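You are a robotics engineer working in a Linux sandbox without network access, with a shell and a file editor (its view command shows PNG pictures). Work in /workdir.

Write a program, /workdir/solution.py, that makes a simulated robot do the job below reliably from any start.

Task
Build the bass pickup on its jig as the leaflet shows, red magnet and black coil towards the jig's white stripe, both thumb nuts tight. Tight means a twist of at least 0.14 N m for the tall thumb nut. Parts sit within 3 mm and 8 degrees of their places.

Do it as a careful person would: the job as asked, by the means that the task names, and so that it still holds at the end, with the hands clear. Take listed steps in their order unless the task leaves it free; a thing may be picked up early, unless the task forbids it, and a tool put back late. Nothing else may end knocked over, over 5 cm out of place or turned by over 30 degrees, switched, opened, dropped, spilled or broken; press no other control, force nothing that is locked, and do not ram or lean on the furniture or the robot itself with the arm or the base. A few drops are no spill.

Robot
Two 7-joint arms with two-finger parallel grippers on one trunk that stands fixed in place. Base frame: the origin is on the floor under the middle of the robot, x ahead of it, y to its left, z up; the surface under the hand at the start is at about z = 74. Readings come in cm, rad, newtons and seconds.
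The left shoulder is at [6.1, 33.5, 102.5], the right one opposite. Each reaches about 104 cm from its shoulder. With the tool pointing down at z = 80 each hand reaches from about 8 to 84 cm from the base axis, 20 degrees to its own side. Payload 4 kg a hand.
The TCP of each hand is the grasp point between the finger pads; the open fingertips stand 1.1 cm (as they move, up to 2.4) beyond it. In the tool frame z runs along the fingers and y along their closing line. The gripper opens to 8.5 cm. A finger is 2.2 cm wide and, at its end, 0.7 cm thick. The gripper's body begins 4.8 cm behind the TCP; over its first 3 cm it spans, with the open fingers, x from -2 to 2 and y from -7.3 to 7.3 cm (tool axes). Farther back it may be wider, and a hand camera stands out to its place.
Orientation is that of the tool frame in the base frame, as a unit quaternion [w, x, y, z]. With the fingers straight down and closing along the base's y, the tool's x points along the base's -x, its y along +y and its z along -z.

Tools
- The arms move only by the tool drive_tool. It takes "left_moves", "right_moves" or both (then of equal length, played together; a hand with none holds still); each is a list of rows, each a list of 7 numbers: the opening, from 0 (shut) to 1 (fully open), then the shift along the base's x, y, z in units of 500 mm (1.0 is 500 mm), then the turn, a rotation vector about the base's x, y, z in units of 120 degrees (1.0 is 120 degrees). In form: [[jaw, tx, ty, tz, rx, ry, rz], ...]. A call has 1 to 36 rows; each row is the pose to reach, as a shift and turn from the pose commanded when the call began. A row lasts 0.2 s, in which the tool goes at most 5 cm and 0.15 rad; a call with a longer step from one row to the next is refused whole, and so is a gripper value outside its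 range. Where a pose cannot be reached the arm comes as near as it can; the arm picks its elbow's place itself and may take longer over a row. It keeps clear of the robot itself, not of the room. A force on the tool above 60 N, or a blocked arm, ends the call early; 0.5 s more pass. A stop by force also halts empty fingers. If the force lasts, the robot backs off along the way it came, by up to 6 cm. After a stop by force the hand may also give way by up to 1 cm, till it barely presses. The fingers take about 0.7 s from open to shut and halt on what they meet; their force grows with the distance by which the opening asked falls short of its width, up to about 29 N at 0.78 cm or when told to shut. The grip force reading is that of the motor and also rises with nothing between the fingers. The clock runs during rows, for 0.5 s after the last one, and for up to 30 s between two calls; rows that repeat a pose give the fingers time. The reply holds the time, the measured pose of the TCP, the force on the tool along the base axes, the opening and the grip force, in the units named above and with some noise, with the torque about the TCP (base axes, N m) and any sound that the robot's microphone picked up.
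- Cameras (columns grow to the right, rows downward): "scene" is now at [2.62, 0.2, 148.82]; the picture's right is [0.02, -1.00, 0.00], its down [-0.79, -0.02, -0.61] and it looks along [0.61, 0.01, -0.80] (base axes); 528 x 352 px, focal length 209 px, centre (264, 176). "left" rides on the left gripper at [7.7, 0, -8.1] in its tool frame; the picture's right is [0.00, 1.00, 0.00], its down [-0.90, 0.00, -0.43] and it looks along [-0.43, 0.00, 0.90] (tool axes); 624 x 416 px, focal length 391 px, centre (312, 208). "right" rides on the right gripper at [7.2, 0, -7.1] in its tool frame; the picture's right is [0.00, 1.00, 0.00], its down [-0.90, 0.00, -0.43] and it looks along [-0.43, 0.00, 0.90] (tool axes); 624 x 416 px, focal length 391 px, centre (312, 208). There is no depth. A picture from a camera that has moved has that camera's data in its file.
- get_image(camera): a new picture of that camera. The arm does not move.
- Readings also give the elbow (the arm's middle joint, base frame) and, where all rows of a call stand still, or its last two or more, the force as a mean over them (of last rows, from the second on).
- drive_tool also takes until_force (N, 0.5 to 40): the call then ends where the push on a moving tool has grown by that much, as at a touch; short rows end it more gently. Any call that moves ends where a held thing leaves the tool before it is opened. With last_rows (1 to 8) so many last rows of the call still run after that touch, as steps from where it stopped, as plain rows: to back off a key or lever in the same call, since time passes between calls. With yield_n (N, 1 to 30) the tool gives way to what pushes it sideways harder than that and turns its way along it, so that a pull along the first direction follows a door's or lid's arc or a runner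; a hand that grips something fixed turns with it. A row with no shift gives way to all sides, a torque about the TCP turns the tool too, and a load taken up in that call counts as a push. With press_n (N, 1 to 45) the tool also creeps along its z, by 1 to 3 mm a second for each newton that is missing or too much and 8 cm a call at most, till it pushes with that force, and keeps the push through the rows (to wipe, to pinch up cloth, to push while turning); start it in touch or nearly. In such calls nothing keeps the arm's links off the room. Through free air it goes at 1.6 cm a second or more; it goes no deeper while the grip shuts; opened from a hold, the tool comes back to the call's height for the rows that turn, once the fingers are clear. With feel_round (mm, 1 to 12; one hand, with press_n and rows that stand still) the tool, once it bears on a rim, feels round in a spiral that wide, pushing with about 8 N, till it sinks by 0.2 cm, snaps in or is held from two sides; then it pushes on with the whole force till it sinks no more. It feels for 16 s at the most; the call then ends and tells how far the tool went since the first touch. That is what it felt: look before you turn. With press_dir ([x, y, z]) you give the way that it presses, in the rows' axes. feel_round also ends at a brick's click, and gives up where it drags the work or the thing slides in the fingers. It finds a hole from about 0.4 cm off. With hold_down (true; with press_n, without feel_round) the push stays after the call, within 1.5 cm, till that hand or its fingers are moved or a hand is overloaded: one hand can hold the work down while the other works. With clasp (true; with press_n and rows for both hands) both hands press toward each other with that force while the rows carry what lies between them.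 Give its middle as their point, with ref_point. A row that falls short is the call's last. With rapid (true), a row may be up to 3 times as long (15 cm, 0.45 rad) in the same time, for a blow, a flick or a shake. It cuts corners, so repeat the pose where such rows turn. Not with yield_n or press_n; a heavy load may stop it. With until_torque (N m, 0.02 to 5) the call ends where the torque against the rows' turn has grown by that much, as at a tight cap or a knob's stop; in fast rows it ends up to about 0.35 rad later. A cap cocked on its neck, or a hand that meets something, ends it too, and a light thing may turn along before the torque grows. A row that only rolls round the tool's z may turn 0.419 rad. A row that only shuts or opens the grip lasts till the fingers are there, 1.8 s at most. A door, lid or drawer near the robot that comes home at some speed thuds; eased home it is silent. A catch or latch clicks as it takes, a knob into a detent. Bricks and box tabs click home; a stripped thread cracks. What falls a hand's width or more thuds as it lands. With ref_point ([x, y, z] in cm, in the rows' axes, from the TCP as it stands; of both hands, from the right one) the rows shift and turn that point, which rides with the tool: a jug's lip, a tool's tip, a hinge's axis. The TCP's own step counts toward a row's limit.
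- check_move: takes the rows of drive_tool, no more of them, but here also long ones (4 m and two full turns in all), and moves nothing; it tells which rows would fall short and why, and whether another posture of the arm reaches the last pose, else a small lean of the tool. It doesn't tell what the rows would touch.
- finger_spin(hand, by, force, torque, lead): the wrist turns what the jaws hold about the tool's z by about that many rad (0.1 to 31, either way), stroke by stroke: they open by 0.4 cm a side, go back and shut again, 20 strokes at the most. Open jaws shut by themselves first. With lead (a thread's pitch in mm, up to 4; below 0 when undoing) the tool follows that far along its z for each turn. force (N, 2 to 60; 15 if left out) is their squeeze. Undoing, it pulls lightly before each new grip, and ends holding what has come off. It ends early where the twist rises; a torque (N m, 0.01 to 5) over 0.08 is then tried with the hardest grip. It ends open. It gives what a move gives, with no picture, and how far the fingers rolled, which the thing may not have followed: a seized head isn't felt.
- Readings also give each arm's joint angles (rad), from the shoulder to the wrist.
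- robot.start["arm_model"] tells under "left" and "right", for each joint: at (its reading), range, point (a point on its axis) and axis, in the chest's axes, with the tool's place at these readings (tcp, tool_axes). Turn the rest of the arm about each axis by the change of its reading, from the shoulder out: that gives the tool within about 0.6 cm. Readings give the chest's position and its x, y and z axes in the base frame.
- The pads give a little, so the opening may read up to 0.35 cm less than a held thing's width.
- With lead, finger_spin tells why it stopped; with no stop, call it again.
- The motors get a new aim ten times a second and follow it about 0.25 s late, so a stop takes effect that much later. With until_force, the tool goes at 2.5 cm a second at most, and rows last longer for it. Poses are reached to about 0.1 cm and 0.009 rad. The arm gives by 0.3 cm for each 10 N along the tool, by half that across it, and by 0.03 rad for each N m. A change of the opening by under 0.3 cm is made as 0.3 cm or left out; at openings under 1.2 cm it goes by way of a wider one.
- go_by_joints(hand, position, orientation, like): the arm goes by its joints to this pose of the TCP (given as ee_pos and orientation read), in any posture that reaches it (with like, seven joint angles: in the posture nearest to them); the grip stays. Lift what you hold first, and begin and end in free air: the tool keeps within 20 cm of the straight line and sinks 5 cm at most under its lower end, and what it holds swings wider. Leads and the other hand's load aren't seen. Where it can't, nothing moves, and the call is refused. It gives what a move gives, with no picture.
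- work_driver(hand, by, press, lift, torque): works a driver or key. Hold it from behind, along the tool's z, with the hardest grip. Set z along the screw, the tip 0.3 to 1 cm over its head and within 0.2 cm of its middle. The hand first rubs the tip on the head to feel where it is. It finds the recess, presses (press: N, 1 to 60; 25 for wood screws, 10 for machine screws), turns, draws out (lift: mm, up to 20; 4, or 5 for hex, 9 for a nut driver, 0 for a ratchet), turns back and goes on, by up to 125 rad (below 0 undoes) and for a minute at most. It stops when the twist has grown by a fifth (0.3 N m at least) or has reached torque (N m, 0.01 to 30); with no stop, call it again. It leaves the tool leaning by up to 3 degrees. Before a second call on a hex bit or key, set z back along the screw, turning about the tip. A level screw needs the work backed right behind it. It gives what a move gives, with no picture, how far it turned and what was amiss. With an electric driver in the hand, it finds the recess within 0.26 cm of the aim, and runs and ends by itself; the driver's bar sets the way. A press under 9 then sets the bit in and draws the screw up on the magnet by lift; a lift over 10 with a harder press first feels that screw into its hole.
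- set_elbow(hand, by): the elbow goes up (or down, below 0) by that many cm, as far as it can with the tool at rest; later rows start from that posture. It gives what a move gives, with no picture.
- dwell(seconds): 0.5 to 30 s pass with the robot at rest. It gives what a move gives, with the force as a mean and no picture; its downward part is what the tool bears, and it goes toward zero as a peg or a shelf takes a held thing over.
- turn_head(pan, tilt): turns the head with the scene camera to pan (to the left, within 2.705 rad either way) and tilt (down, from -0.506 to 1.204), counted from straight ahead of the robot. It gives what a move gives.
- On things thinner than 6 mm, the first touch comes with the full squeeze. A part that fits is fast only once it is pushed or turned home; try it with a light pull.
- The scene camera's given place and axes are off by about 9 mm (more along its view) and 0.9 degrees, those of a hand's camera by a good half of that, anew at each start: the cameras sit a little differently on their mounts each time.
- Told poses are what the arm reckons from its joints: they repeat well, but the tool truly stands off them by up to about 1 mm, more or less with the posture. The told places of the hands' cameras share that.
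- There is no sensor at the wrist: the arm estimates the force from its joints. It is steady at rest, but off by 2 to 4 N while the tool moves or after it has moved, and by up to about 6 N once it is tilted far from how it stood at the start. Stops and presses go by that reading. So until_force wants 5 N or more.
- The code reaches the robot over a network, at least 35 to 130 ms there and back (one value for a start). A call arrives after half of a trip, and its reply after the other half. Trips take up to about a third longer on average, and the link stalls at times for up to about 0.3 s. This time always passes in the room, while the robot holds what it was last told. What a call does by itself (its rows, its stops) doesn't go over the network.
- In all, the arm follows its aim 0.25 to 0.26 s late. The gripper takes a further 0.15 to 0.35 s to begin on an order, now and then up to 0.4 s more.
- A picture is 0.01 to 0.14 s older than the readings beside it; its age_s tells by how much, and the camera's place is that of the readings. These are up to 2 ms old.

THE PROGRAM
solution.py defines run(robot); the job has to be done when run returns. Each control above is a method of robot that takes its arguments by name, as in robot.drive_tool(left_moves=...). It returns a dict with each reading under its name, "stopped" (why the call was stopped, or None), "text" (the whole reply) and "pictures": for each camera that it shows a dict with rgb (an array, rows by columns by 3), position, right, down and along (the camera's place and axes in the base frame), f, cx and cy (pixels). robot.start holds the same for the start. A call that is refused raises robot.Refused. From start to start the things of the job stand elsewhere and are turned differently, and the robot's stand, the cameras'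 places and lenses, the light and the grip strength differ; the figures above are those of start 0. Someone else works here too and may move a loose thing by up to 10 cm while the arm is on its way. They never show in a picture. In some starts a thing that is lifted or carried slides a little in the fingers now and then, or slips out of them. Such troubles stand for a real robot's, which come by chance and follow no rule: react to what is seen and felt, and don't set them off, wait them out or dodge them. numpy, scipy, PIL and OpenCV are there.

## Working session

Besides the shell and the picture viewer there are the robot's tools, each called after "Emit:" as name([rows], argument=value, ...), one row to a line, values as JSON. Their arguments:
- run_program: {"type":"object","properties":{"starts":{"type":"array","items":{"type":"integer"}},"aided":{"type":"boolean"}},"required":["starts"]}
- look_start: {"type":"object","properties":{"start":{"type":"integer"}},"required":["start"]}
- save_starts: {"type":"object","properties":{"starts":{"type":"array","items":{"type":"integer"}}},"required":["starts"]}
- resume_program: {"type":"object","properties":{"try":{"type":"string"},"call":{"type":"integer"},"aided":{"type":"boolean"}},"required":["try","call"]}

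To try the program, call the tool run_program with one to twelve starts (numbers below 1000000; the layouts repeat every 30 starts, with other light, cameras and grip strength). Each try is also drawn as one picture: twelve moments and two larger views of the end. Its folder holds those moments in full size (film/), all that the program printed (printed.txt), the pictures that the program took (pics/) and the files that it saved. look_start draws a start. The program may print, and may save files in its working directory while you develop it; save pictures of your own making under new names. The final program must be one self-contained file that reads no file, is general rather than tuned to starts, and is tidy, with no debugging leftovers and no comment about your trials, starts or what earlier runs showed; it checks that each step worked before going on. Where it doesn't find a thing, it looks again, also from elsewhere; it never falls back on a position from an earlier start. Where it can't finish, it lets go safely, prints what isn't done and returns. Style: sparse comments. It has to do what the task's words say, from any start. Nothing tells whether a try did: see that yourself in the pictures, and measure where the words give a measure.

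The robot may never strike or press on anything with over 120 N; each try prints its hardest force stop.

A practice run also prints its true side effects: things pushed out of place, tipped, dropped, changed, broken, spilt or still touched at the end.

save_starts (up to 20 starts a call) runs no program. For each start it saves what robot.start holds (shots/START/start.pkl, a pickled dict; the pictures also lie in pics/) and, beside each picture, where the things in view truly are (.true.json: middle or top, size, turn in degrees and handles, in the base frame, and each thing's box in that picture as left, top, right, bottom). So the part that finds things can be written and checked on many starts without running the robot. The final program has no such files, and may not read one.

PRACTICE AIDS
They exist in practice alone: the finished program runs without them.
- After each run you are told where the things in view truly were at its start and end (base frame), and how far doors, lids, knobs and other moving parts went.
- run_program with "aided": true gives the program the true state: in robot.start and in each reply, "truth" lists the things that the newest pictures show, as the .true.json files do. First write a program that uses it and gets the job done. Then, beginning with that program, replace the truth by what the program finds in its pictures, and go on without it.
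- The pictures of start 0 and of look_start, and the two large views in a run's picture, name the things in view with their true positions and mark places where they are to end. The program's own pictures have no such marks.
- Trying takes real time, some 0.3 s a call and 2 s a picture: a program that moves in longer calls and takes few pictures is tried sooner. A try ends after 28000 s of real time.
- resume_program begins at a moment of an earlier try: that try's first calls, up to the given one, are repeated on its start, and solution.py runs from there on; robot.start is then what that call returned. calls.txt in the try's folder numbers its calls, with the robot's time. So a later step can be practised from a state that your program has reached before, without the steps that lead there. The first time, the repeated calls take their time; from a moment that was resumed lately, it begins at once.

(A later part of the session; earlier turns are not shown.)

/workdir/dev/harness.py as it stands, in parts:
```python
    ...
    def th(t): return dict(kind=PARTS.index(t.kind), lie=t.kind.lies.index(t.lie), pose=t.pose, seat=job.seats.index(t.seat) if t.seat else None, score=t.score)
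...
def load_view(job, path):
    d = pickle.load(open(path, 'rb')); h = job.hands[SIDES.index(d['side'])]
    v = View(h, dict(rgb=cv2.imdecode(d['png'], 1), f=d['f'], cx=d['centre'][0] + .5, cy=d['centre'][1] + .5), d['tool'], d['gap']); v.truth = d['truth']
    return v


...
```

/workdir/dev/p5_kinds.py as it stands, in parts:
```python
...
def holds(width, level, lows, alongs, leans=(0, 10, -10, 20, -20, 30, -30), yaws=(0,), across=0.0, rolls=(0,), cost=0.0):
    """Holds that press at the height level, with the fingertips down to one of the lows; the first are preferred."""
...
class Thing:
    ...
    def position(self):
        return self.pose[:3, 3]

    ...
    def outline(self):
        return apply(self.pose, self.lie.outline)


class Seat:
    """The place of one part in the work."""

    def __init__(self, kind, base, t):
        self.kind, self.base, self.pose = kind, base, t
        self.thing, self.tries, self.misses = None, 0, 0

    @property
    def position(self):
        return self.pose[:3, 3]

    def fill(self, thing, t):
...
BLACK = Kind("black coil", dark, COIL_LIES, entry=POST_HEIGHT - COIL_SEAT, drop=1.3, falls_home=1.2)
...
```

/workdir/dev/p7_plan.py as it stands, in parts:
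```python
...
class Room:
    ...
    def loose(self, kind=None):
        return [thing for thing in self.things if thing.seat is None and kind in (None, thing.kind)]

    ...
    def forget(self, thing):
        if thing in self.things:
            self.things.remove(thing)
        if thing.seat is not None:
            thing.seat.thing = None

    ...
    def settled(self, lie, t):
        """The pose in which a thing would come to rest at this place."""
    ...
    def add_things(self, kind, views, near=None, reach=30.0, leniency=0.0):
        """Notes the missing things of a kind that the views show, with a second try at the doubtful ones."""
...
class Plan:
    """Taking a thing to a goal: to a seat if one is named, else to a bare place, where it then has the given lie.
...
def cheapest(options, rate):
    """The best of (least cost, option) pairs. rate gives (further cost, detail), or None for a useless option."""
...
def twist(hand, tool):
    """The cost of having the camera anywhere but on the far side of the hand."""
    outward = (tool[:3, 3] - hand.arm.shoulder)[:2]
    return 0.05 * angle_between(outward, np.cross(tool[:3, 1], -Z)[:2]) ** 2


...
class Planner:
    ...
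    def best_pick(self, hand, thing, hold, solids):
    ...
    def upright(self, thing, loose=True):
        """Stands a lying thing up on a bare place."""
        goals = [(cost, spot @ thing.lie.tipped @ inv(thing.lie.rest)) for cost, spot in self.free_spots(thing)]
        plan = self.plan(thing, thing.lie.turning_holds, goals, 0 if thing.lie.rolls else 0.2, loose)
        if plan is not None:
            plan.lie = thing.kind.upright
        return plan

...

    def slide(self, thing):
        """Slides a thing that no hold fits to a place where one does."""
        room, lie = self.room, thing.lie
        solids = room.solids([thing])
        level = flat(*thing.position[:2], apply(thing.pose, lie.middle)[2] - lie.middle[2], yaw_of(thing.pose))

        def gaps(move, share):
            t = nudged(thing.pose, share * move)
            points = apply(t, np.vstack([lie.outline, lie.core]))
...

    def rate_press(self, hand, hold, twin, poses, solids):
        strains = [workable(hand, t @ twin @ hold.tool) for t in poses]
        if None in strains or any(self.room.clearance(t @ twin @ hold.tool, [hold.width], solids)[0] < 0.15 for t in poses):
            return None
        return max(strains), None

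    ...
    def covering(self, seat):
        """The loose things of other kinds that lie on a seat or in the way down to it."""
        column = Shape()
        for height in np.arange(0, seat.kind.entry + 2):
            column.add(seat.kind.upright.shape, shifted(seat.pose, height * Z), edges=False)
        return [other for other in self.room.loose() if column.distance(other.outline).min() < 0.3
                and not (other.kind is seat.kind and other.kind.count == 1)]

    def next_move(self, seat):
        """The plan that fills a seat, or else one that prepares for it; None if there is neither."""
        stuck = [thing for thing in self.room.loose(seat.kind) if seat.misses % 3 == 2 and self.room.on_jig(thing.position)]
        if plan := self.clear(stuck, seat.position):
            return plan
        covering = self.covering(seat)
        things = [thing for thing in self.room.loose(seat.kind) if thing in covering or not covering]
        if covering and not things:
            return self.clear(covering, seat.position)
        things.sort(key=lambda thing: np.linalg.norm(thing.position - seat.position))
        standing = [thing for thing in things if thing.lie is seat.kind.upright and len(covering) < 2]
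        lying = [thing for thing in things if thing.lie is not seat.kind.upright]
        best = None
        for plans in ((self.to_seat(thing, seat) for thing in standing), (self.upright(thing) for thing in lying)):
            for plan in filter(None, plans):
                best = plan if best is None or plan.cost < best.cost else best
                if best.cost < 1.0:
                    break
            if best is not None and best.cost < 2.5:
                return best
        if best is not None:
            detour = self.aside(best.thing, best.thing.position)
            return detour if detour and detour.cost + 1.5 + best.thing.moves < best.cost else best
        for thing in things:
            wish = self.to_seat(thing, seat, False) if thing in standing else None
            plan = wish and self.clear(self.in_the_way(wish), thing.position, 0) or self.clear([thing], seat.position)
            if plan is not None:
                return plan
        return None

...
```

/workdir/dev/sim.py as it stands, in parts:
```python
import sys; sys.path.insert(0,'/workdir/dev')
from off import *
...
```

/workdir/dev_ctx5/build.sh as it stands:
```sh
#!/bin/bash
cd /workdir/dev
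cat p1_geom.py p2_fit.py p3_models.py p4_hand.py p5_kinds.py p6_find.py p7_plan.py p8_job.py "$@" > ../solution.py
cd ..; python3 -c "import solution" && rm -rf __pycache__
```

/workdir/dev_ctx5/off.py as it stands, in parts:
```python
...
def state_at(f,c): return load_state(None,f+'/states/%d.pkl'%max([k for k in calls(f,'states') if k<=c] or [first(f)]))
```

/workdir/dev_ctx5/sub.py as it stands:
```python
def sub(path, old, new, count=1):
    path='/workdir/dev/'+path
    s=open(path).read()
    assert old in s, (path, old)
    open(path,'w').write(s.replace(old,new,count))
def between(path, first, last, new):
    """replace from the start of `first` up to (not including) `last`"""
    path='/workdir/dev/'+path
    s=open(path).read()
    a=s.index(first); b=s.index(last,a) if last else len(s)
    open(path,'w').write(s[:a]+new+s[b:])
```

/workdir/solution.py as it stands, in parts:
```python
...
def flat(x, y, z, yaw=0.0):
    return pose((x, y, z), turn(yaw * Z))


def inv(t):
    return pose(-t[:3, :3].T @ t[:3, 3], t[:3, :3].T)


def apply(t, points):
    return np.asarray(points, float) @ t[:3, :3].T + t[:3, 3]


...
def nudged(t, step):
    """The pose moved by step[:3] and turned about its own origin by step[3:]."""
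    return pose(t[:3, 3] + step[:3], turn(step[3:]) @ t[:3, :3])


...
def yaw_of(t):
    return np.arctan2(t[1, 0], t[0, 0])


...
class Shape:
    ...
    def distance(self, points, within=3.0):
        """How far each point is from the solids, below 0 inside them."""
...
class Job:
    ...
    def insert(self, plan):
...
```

View /tmp/m1.png

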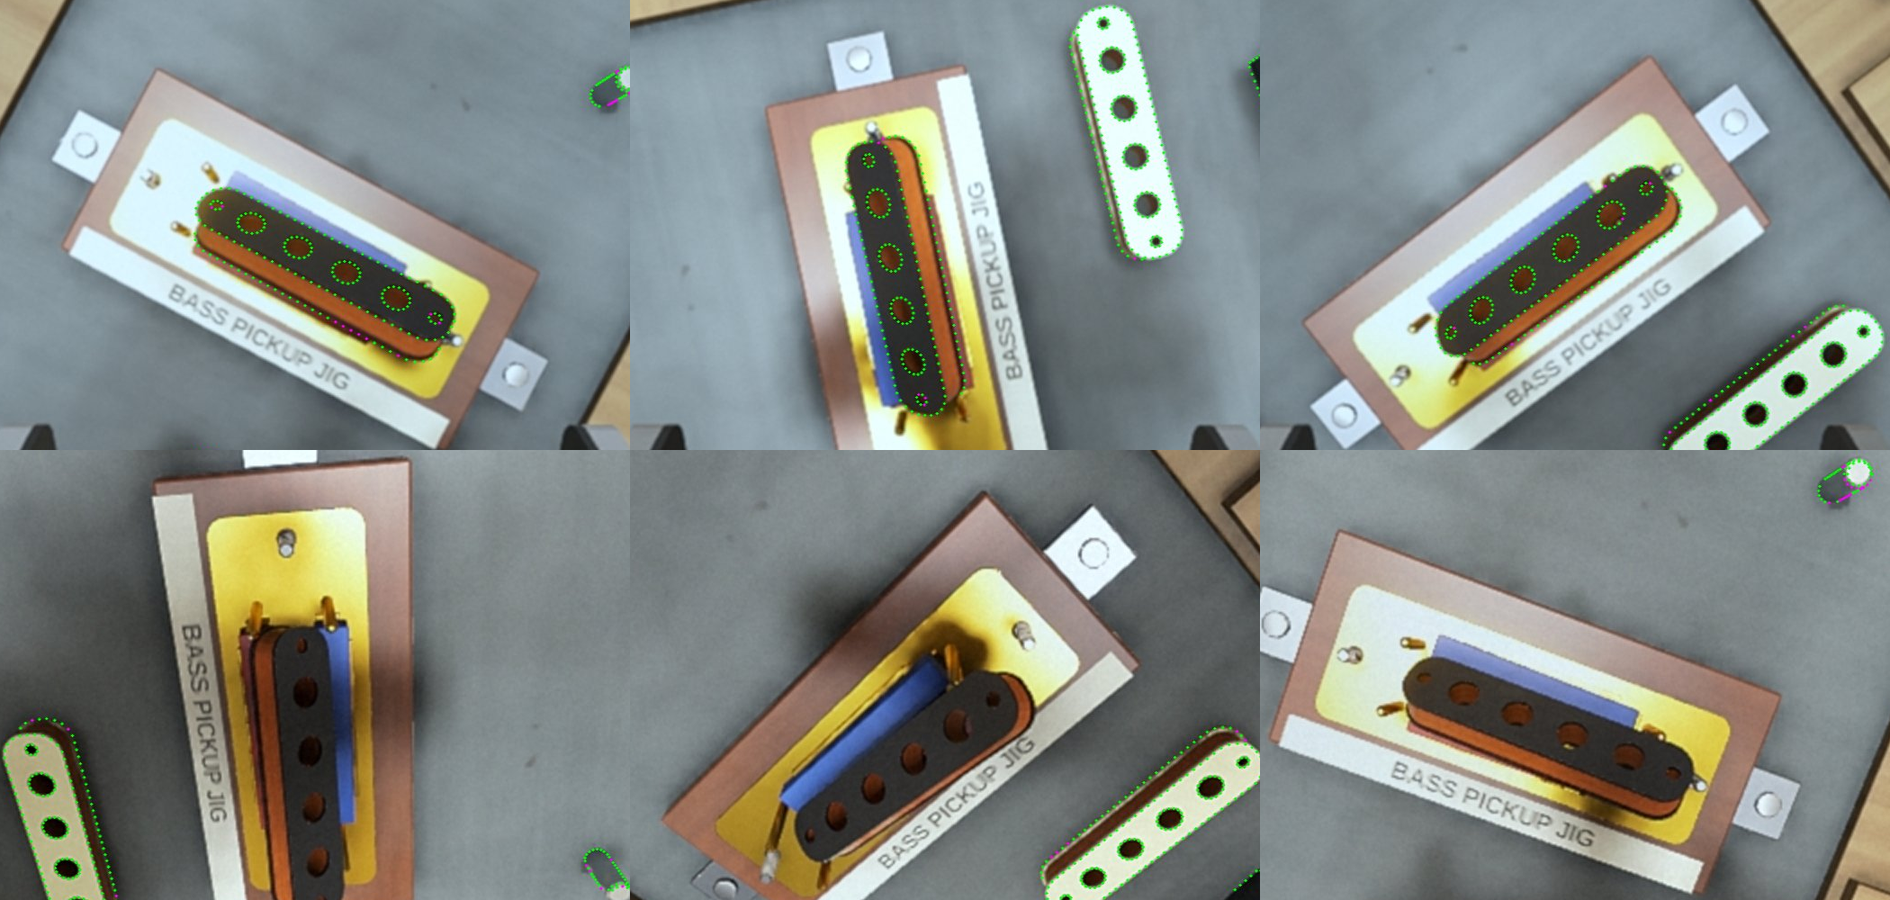

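View /tmp/m.png

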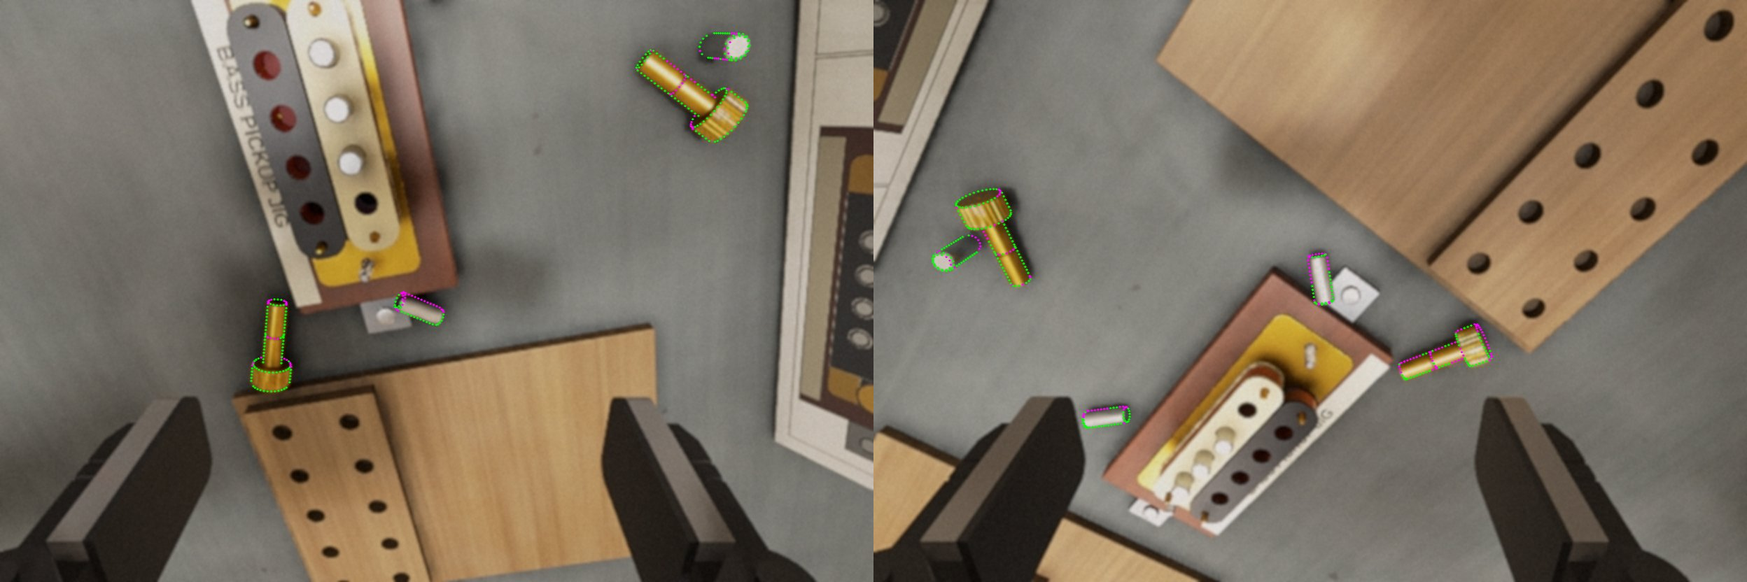

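```bash
cd /workdir; grep "board moved" runs/02[678]_*/log.txt | cut -c1-150 | head -20; for s in 027_start96 028_start94 026_start84; do grep -B3 -A14 "not where" runs/$s/log.txt | grep -v sits | cut -c1-170 | head -44; echo; done
```

```text
c287 check True  T[[[65.50 -7.10 77.60] 11.00 0]] <o072=c285> <o073=c287>
c287 PLAN pole piece [ 56.52 -29.88  74.01] aside right 0.78 0.00 0.94 2.74 0.00 
c291 inspect pole piece [0.34] 0.06 [-0.07 -0.12 0.02|0.000 0.000 -0.025]  T[] <o074=c289> <o075=c291>
the pole piece is not where it was seen; looking again
c298 board [69.65 16.22 74.02] 0.00 0.00 
c298 board [ 69.56 -28.08  74.  ] 0.73 2.28 
c298 candidate pole piece 1 0.70 0.42 [ 56.84 -20.24  74.02] 
c298 looked again [ 56.52 -29.88  75.03] [0 0 0 0 0 0 0 0]  <o076=c294> <o077=c296> <o078=c298>
c298 PLAN pole piece [ 56.84 -20.24  74.02] turn right 1.08 -48.00 0.94 2.74 0.00 
c298 via clearing right False None [-2.56 5.72 -7.14|-0.126 -0.483 -0.654] 
c300 swing 
c305 inspect pole piece [0.50] 0.50 [0.08 0.07 0.01|-0.000 -0.000 0.057]  T[[[56.80 -20.10 74.50] 56.00 90]] <o079=c303> <o080=c305>
c306 descended [0.04 -0.01 -0.03|-0.003 0.005 -0.001] False 2.77 
c307 gripped 0.94 0.94 30.70 [4.80 0.80 -0.10] 
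c308 via clearing right True None [-1.60 9.40 -0.36|-0.899 1.595 1.595] 
c311 load 0.57 0.47 [-0.03 -0.00 0.09|0.001 -0.040 -0.001] False 
c311 held  <o081=c311>
--
c352 check True  T[[[66.60 -6.00 77.00] 90.00 0]] <o092=c350> <o093=c352>
c352 PLAN thumb nut [ 69.79 -19.92  74.67] turn right 1.14 -38.00 1.96 3.76 0.00 
c357 inspect thumb nut [0.04] 0.05 [0.07 0.56 -0.23|-0.076 -0.251 -0.096]  T[] <o094=c355> <o095=c357>
the thumb nut is not where it was seen; looking again
c364 board [69.65 16.22 74.02] 0.00 0.00 
c364 board [ 69.56 -28.08  74.  ] 0.73 2.62 
c364 candidate thumb nut 1 0.55 0.42 [ 78.79 -15.86  74.04] 
c364 looked again [ 69.79 -19.92  75.03] [0 0 0 0 0 0 0 0]  <o096=c360> <o097=c362> <o098=c364>
c364 PLAN thumb nut [ 78.79 -15.86  74.04] aside right 2.07 -20.00 1.96 3.76 0.00 
c368 inspect thumb nut [0.61] 0.60 [0.00 0.02 -0.02|-0.000 0.000 0.004]  T[[[78.70 -15.80 74.80] -33.00 81]] <o099=c366> <o100=c368>
c369 descended [-0.00 -0.01 -0.03|-0.006 0.001 -0.001] False 3.71 
c370 gripped 2.02 1.96 30.80 [-1.10 -2.10 1.30] 
c374 set down False [-0.03 -0.03 0.00|-0.002 0.004 0.001] [-1.80 3.00 2.00] 
c376 PLAN thumb nut [ 54.   -10.    74.03] turn right 0.42 -44.00 1.96 3.76 0.00 
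c376 via clearing right False None [-5.33 -3.18 3.83|0.456 -0.459 -3.072] 

c154 check True  T[[[60.50 -6.10 77.10] 90.00 0]] <o029=c152> <o030=c154>
c154 PLAN cream coil [75.06 -8.1  73.99] seat left 2.81 -20.00 2.15 3.95 1.00 
c159 inspect cream coil [0.49] 0.05 [0.01 0.03 0.00|0.000 0.000 -0.000]  T[] <o031=c157> <o032=c159>
the cream coil is not where it was seen; looking again
c166 board [59.59 17.91 73.98] 0.92 0.17 
c166 board [ 49.81 -29.6   73.96] 0.90 0.11 
c166 candidate cream coil 0 0.83 0.42 [73.29  0.67 74.  ] 
c166 looked again [75.06 -8.1  74.98] [0 0 0 0 0 0 0 0]  <o033=c162> <o034=c164> <o035=c166>
c166 PLAN cream coil [73.29  0.67 74.  ] seat left 1.97 -10.00 2.15 3.95 1.00 
c170 inspect cream coil [0.86] 0.86 [0.02 -0.04 0.03|-0.001 0.001 -0.000]  T[[[73.30 0.60 74.70] 119.00 0]] <o036=c168> <o037=c170>
c171 descended [-0.01 -0.05 0.04|-0.003 -0.004 -0.004] False 3.92 
c172 gripped 2.16 2.15 34.90 [-1.70 -0.30 0.60] 
c176 DROPPED cream coil [68.61 -2.31 80.  ] 
c177 slip None 0.00 [68.51 -2.02 83.11] 
the cream coil slipped out of the fingers; looking again
c184 board [59.59 17.91 73.98] 0.77 0.85 
c184 board [ 49.81 -29.6   73.96] 0.80 0.09 

c140 check True  T[[[67.80 -6.00 75.90] -90.00 0]] <o021=c138> <o022=c140>
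c140 PLAN black coil [ 82.87 -28.29  74.52] slide right 3.38 -15.00 3 3 0.00 
c144 inspect black coil [0.50] 0.06 [-0.08 0.04 -0.02|0.012 0.084 -0.006] []  T[] <o023=c142> <o024=c144>
the black coil is not where it was seen; looking again
c151 board [68.18 16.91 74.01] 0.00 0.00 
c151 board [ 69.64 -25.74  74.01] 0.79 0.87 
c151 candidate black coil 0 0.65 0.42 [ 85.85 -34.52  74.02] 
c151 looked again [ 82.87 -28.29  75.01] [0 0 0 0 0 0 0 0]  <o025=c147> <o026=c149> <o027=c151>
c151 PLAN black coil [ 85.85 -34.52  74.02] aside right 5.78 -20.00 2.30 4.10 0.00 
c155 inspect black coil [0.74] 0.70 [-0.01 0.00 -0.01|0.001 -0.000 -0.000] []  T[[[85.80 -34.70 74.70] -79.00 0]] <o028=c153> <o029=c155>
c156 descended [0.01 0.02 0.05|-0.001 0.005 -0.002] False 4.15 
c157 gripped 2.21 2.30 41.00 [-0.20 0.80 1.80] 
c162 set down False [-0.05 -0.01 -0.06|0.002 0.003 0.002] [-0.90 -1.30 2.10] 
c164 PLAN black coil [ 44.   -16.    74.01] seat right 0.15 0.00 2.15 3.95 0.00 
c168 inspect black coil [0.79] 0.75 [0.15 -0.02 0.02|-0.000 0.000 -0.032] []  T[[[44.10 -16.10 74.70] 88.00 0]] <o030=c166> <o031=c168>
c169 descended [0.03 0.03 0.05|-0.003 -0.000 0.004] False 3.91 
c170 gripped 2.11 2.15 40.40 [0.40 0.70 0.30] 
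```

```bash
cd /workdir; cat > /tmp/e.py <<'E'
import sys; sys.path.insert(0,'/workdir/dev')
from sub import *
sub('p5_kinds.py','''        return apply(self.pose, self.lie.outline)


class Seat''','''        return apply(self.pose, self.lie.outline)

    def change_lie(self):
        """Counts a thing that leans between two lies to the other one. False if it does not lean so."""
        for lie in self.kind.lies:
            t = max((self.pose @ own @ self.lie.rest @ twin @ inv(lie.rest) for own in self.lie.twins for twin in self.kind.upright.twins),
                    key=lambda t: t[2, 2])
            if lie is not self.lie and t[2, 2] > 0.42:
                self.lie, self.pose = lie, t
                return True
        return False


class Seat''')
sub('p7_plan.py','''        """The plan that fills a seat, or else one that prepares for it; None if there is neither."""
''','''        """The plan that fills a seat, or else one that prepares for it, or at least shifts the part."""
        plan = self.direct_move(seat)
        if plan is None and [thing for thing in self.room.loose() if thing.change_lie()]:
            plan = self.direct_move(seat)
        shoves = (self.slide(thing, False) for thing in self.covering(seat) or self.room.loose(seat.kind))
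        return plan or next(filter(None, shoves), None)

    def direct_move(self, seat):
''')
between('p7_plan.py','''    def slide(self, thing):''','''    def rate_press''','''    def slide(self, thing, sure=True):
        """Slides a thing that no hold fits to a place where one does, or if not sure, just somewhere else."""
        room, lie = self.room, thing.lie
        solids = room.solids([thing])
        level = flat(*thing.position[:2], apply(thing.pose, lie.middle)[2] - lie.middle[2], yaw_of(thing.pose))

        def gaps(move, share):
            points = apply(nudged(thing.pose, share * move), np.vstack([lie.outline, lie.core]))
            return np.array([solids.distance(points).min(), room.boards.distance(points + 0.15 * Z).min()])

        def rate(move):
            blocked = np.mean([(gaps(move, share) < np.minimum(gaps(move, 0), 0.3) - 0.06).any() for share in np.linspace(0.1, 1, 10)])
            if sure and blocked:
                return None
            goal = nudged(level, move)
            there = Thing(thing.kind, lie, room.settled(lie, goal))
            pick = cheapest([(hold.cost, (hand, there, hold, solids)) for hand in self.hands for hold in lie.holds[::4] + lie.spare_holds[::3]],
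                            lambda option: self.best_pick(*option)) or (None if sure else (8,))
            press = pick and cheapest([(hold.cost + twist(hand, level @ twin @ hold.tool), (hand, hold, twin))
                                       for hand in self.hands for hold in lie.presses for twin in lie.twins],
                                      lambda option: self.rate_press(*option, (level, nudged(level, move / 2), goal), solids))
            return press and (0.5 * pick[0] + press[0] + 4 * blocked, (*press[1], press[1][1].width, goal, 0.0))

        moves = [(0.2 * length + abs(angle), np.array([length * np.cos(way), length * np.sin(way), 0, 0, 0, angle]))
                 for length in (3, 6) for way in yaw_of(level) + np.arange(8) * np.pi / 4
                 for angle in ((0, 0.6, -0.6) if sure and not lie.rolls else (0,))]
        best = cheapest(moves, rate) if lie.presses else None
        plan = best and Plan(thing, best[0], *best[2])
        if plan:
            plan.level = level
        return plan

''')
E
python3 /tmp/e.py; dev/build.sh harness.py; cat > /tmp/t4.py <<'E'
import sys; sys.path.insert(0,'/workdir/dev')
from sim import *
import solution
P=solution._print
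f='/workdir/runs/028_start101'
job=state_at(f,189); room=job.room; room.forget(room.loose(BLACK)[0])
views=[load_view(job,f+'/views/%d.pkl'%c) for c in (192,194,196)]
room.add_things(BLACK,views,np.array([65.5,-11.3,75]),20); th=room.loose(BLACK)[0]; P(th.pose,BLACK.lies.index(th.lie))
t0=time.time(); p=job.planner.slide(th,False); P(time.time()-t0,p and (p.cost,p.goal[:3,3],p.grasp))
t0=time.time(); p=job.planner.next_move([s for s in job.seats if s.thing is None][0]); P(time.time()-t0,p.cost,p.hand.side,p.lie is BLACK.upright,p.level,p.grasp,th.pose)
E
OMP_NUM_THREADS=1 timeout 300 python3 /tmp/t4.py
```

```text
Traceback (most recent call last):
  File "/tmp/t4.py", line 8, in <module>
    room.add_things(BLACK,views,np.array([65.5,-11.3,75]),20); th=room.loose(BLACK)[0]; P(th.pose,BLACK.lies.index(th.lie))
                                                                  ~~~~~~~~~~~~~~~~~^^^
IndexError: list index out of range
```

```bash
cd /workdir; ls; ls dev; wc dev/p*.py; cat dev/build.sh
```

```text
dev
dev_ctx2
dev_ctx3
dev_ctx4
dev_ctx5
pics
runs
shots
solution.py
start0
base0.py
build.sh
collect.py
dbg.py
drops.py
exp1.py
exp2.py
exp3.py
h.py
harness.py
log.txt
m1.py
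m2.py
meas.py
mo.py
mont.py
off.py
only_survey.py
p1_geom.py
p2_fit.py
p3_models.py
p4_hand.py
p5_kinds.py
p6_find.py
p7_plan.py
p8_job.py
sim.py
st
sub.py
sv.py
   218   1050   8119 dev/p1_geom.py
   166   1004   8120 dev/p2_fit.py
   157    807   5602 dev/p3_models.py
   246   1463  12179 dev/p4_hand.py
   202   1479  11143 dev/p5_kinds.py
   161   1074   8949 dev/p6_find.py
   528   3341  28948 dev/p7_plan.py
   573   3425  31838 dev/p8_job.py
  2251  13643 114898 total
#!/bin/bash
cd /workdir/dev
cat p1_geom.py p2_fit.py p3_models.py p4_hand.py p5_kinds.py p6_find.py p7_plan.py p8_job.py "$@" > ../solution.py
cd ..; python3 -c "import solution" && rm -rf __pycache__
```

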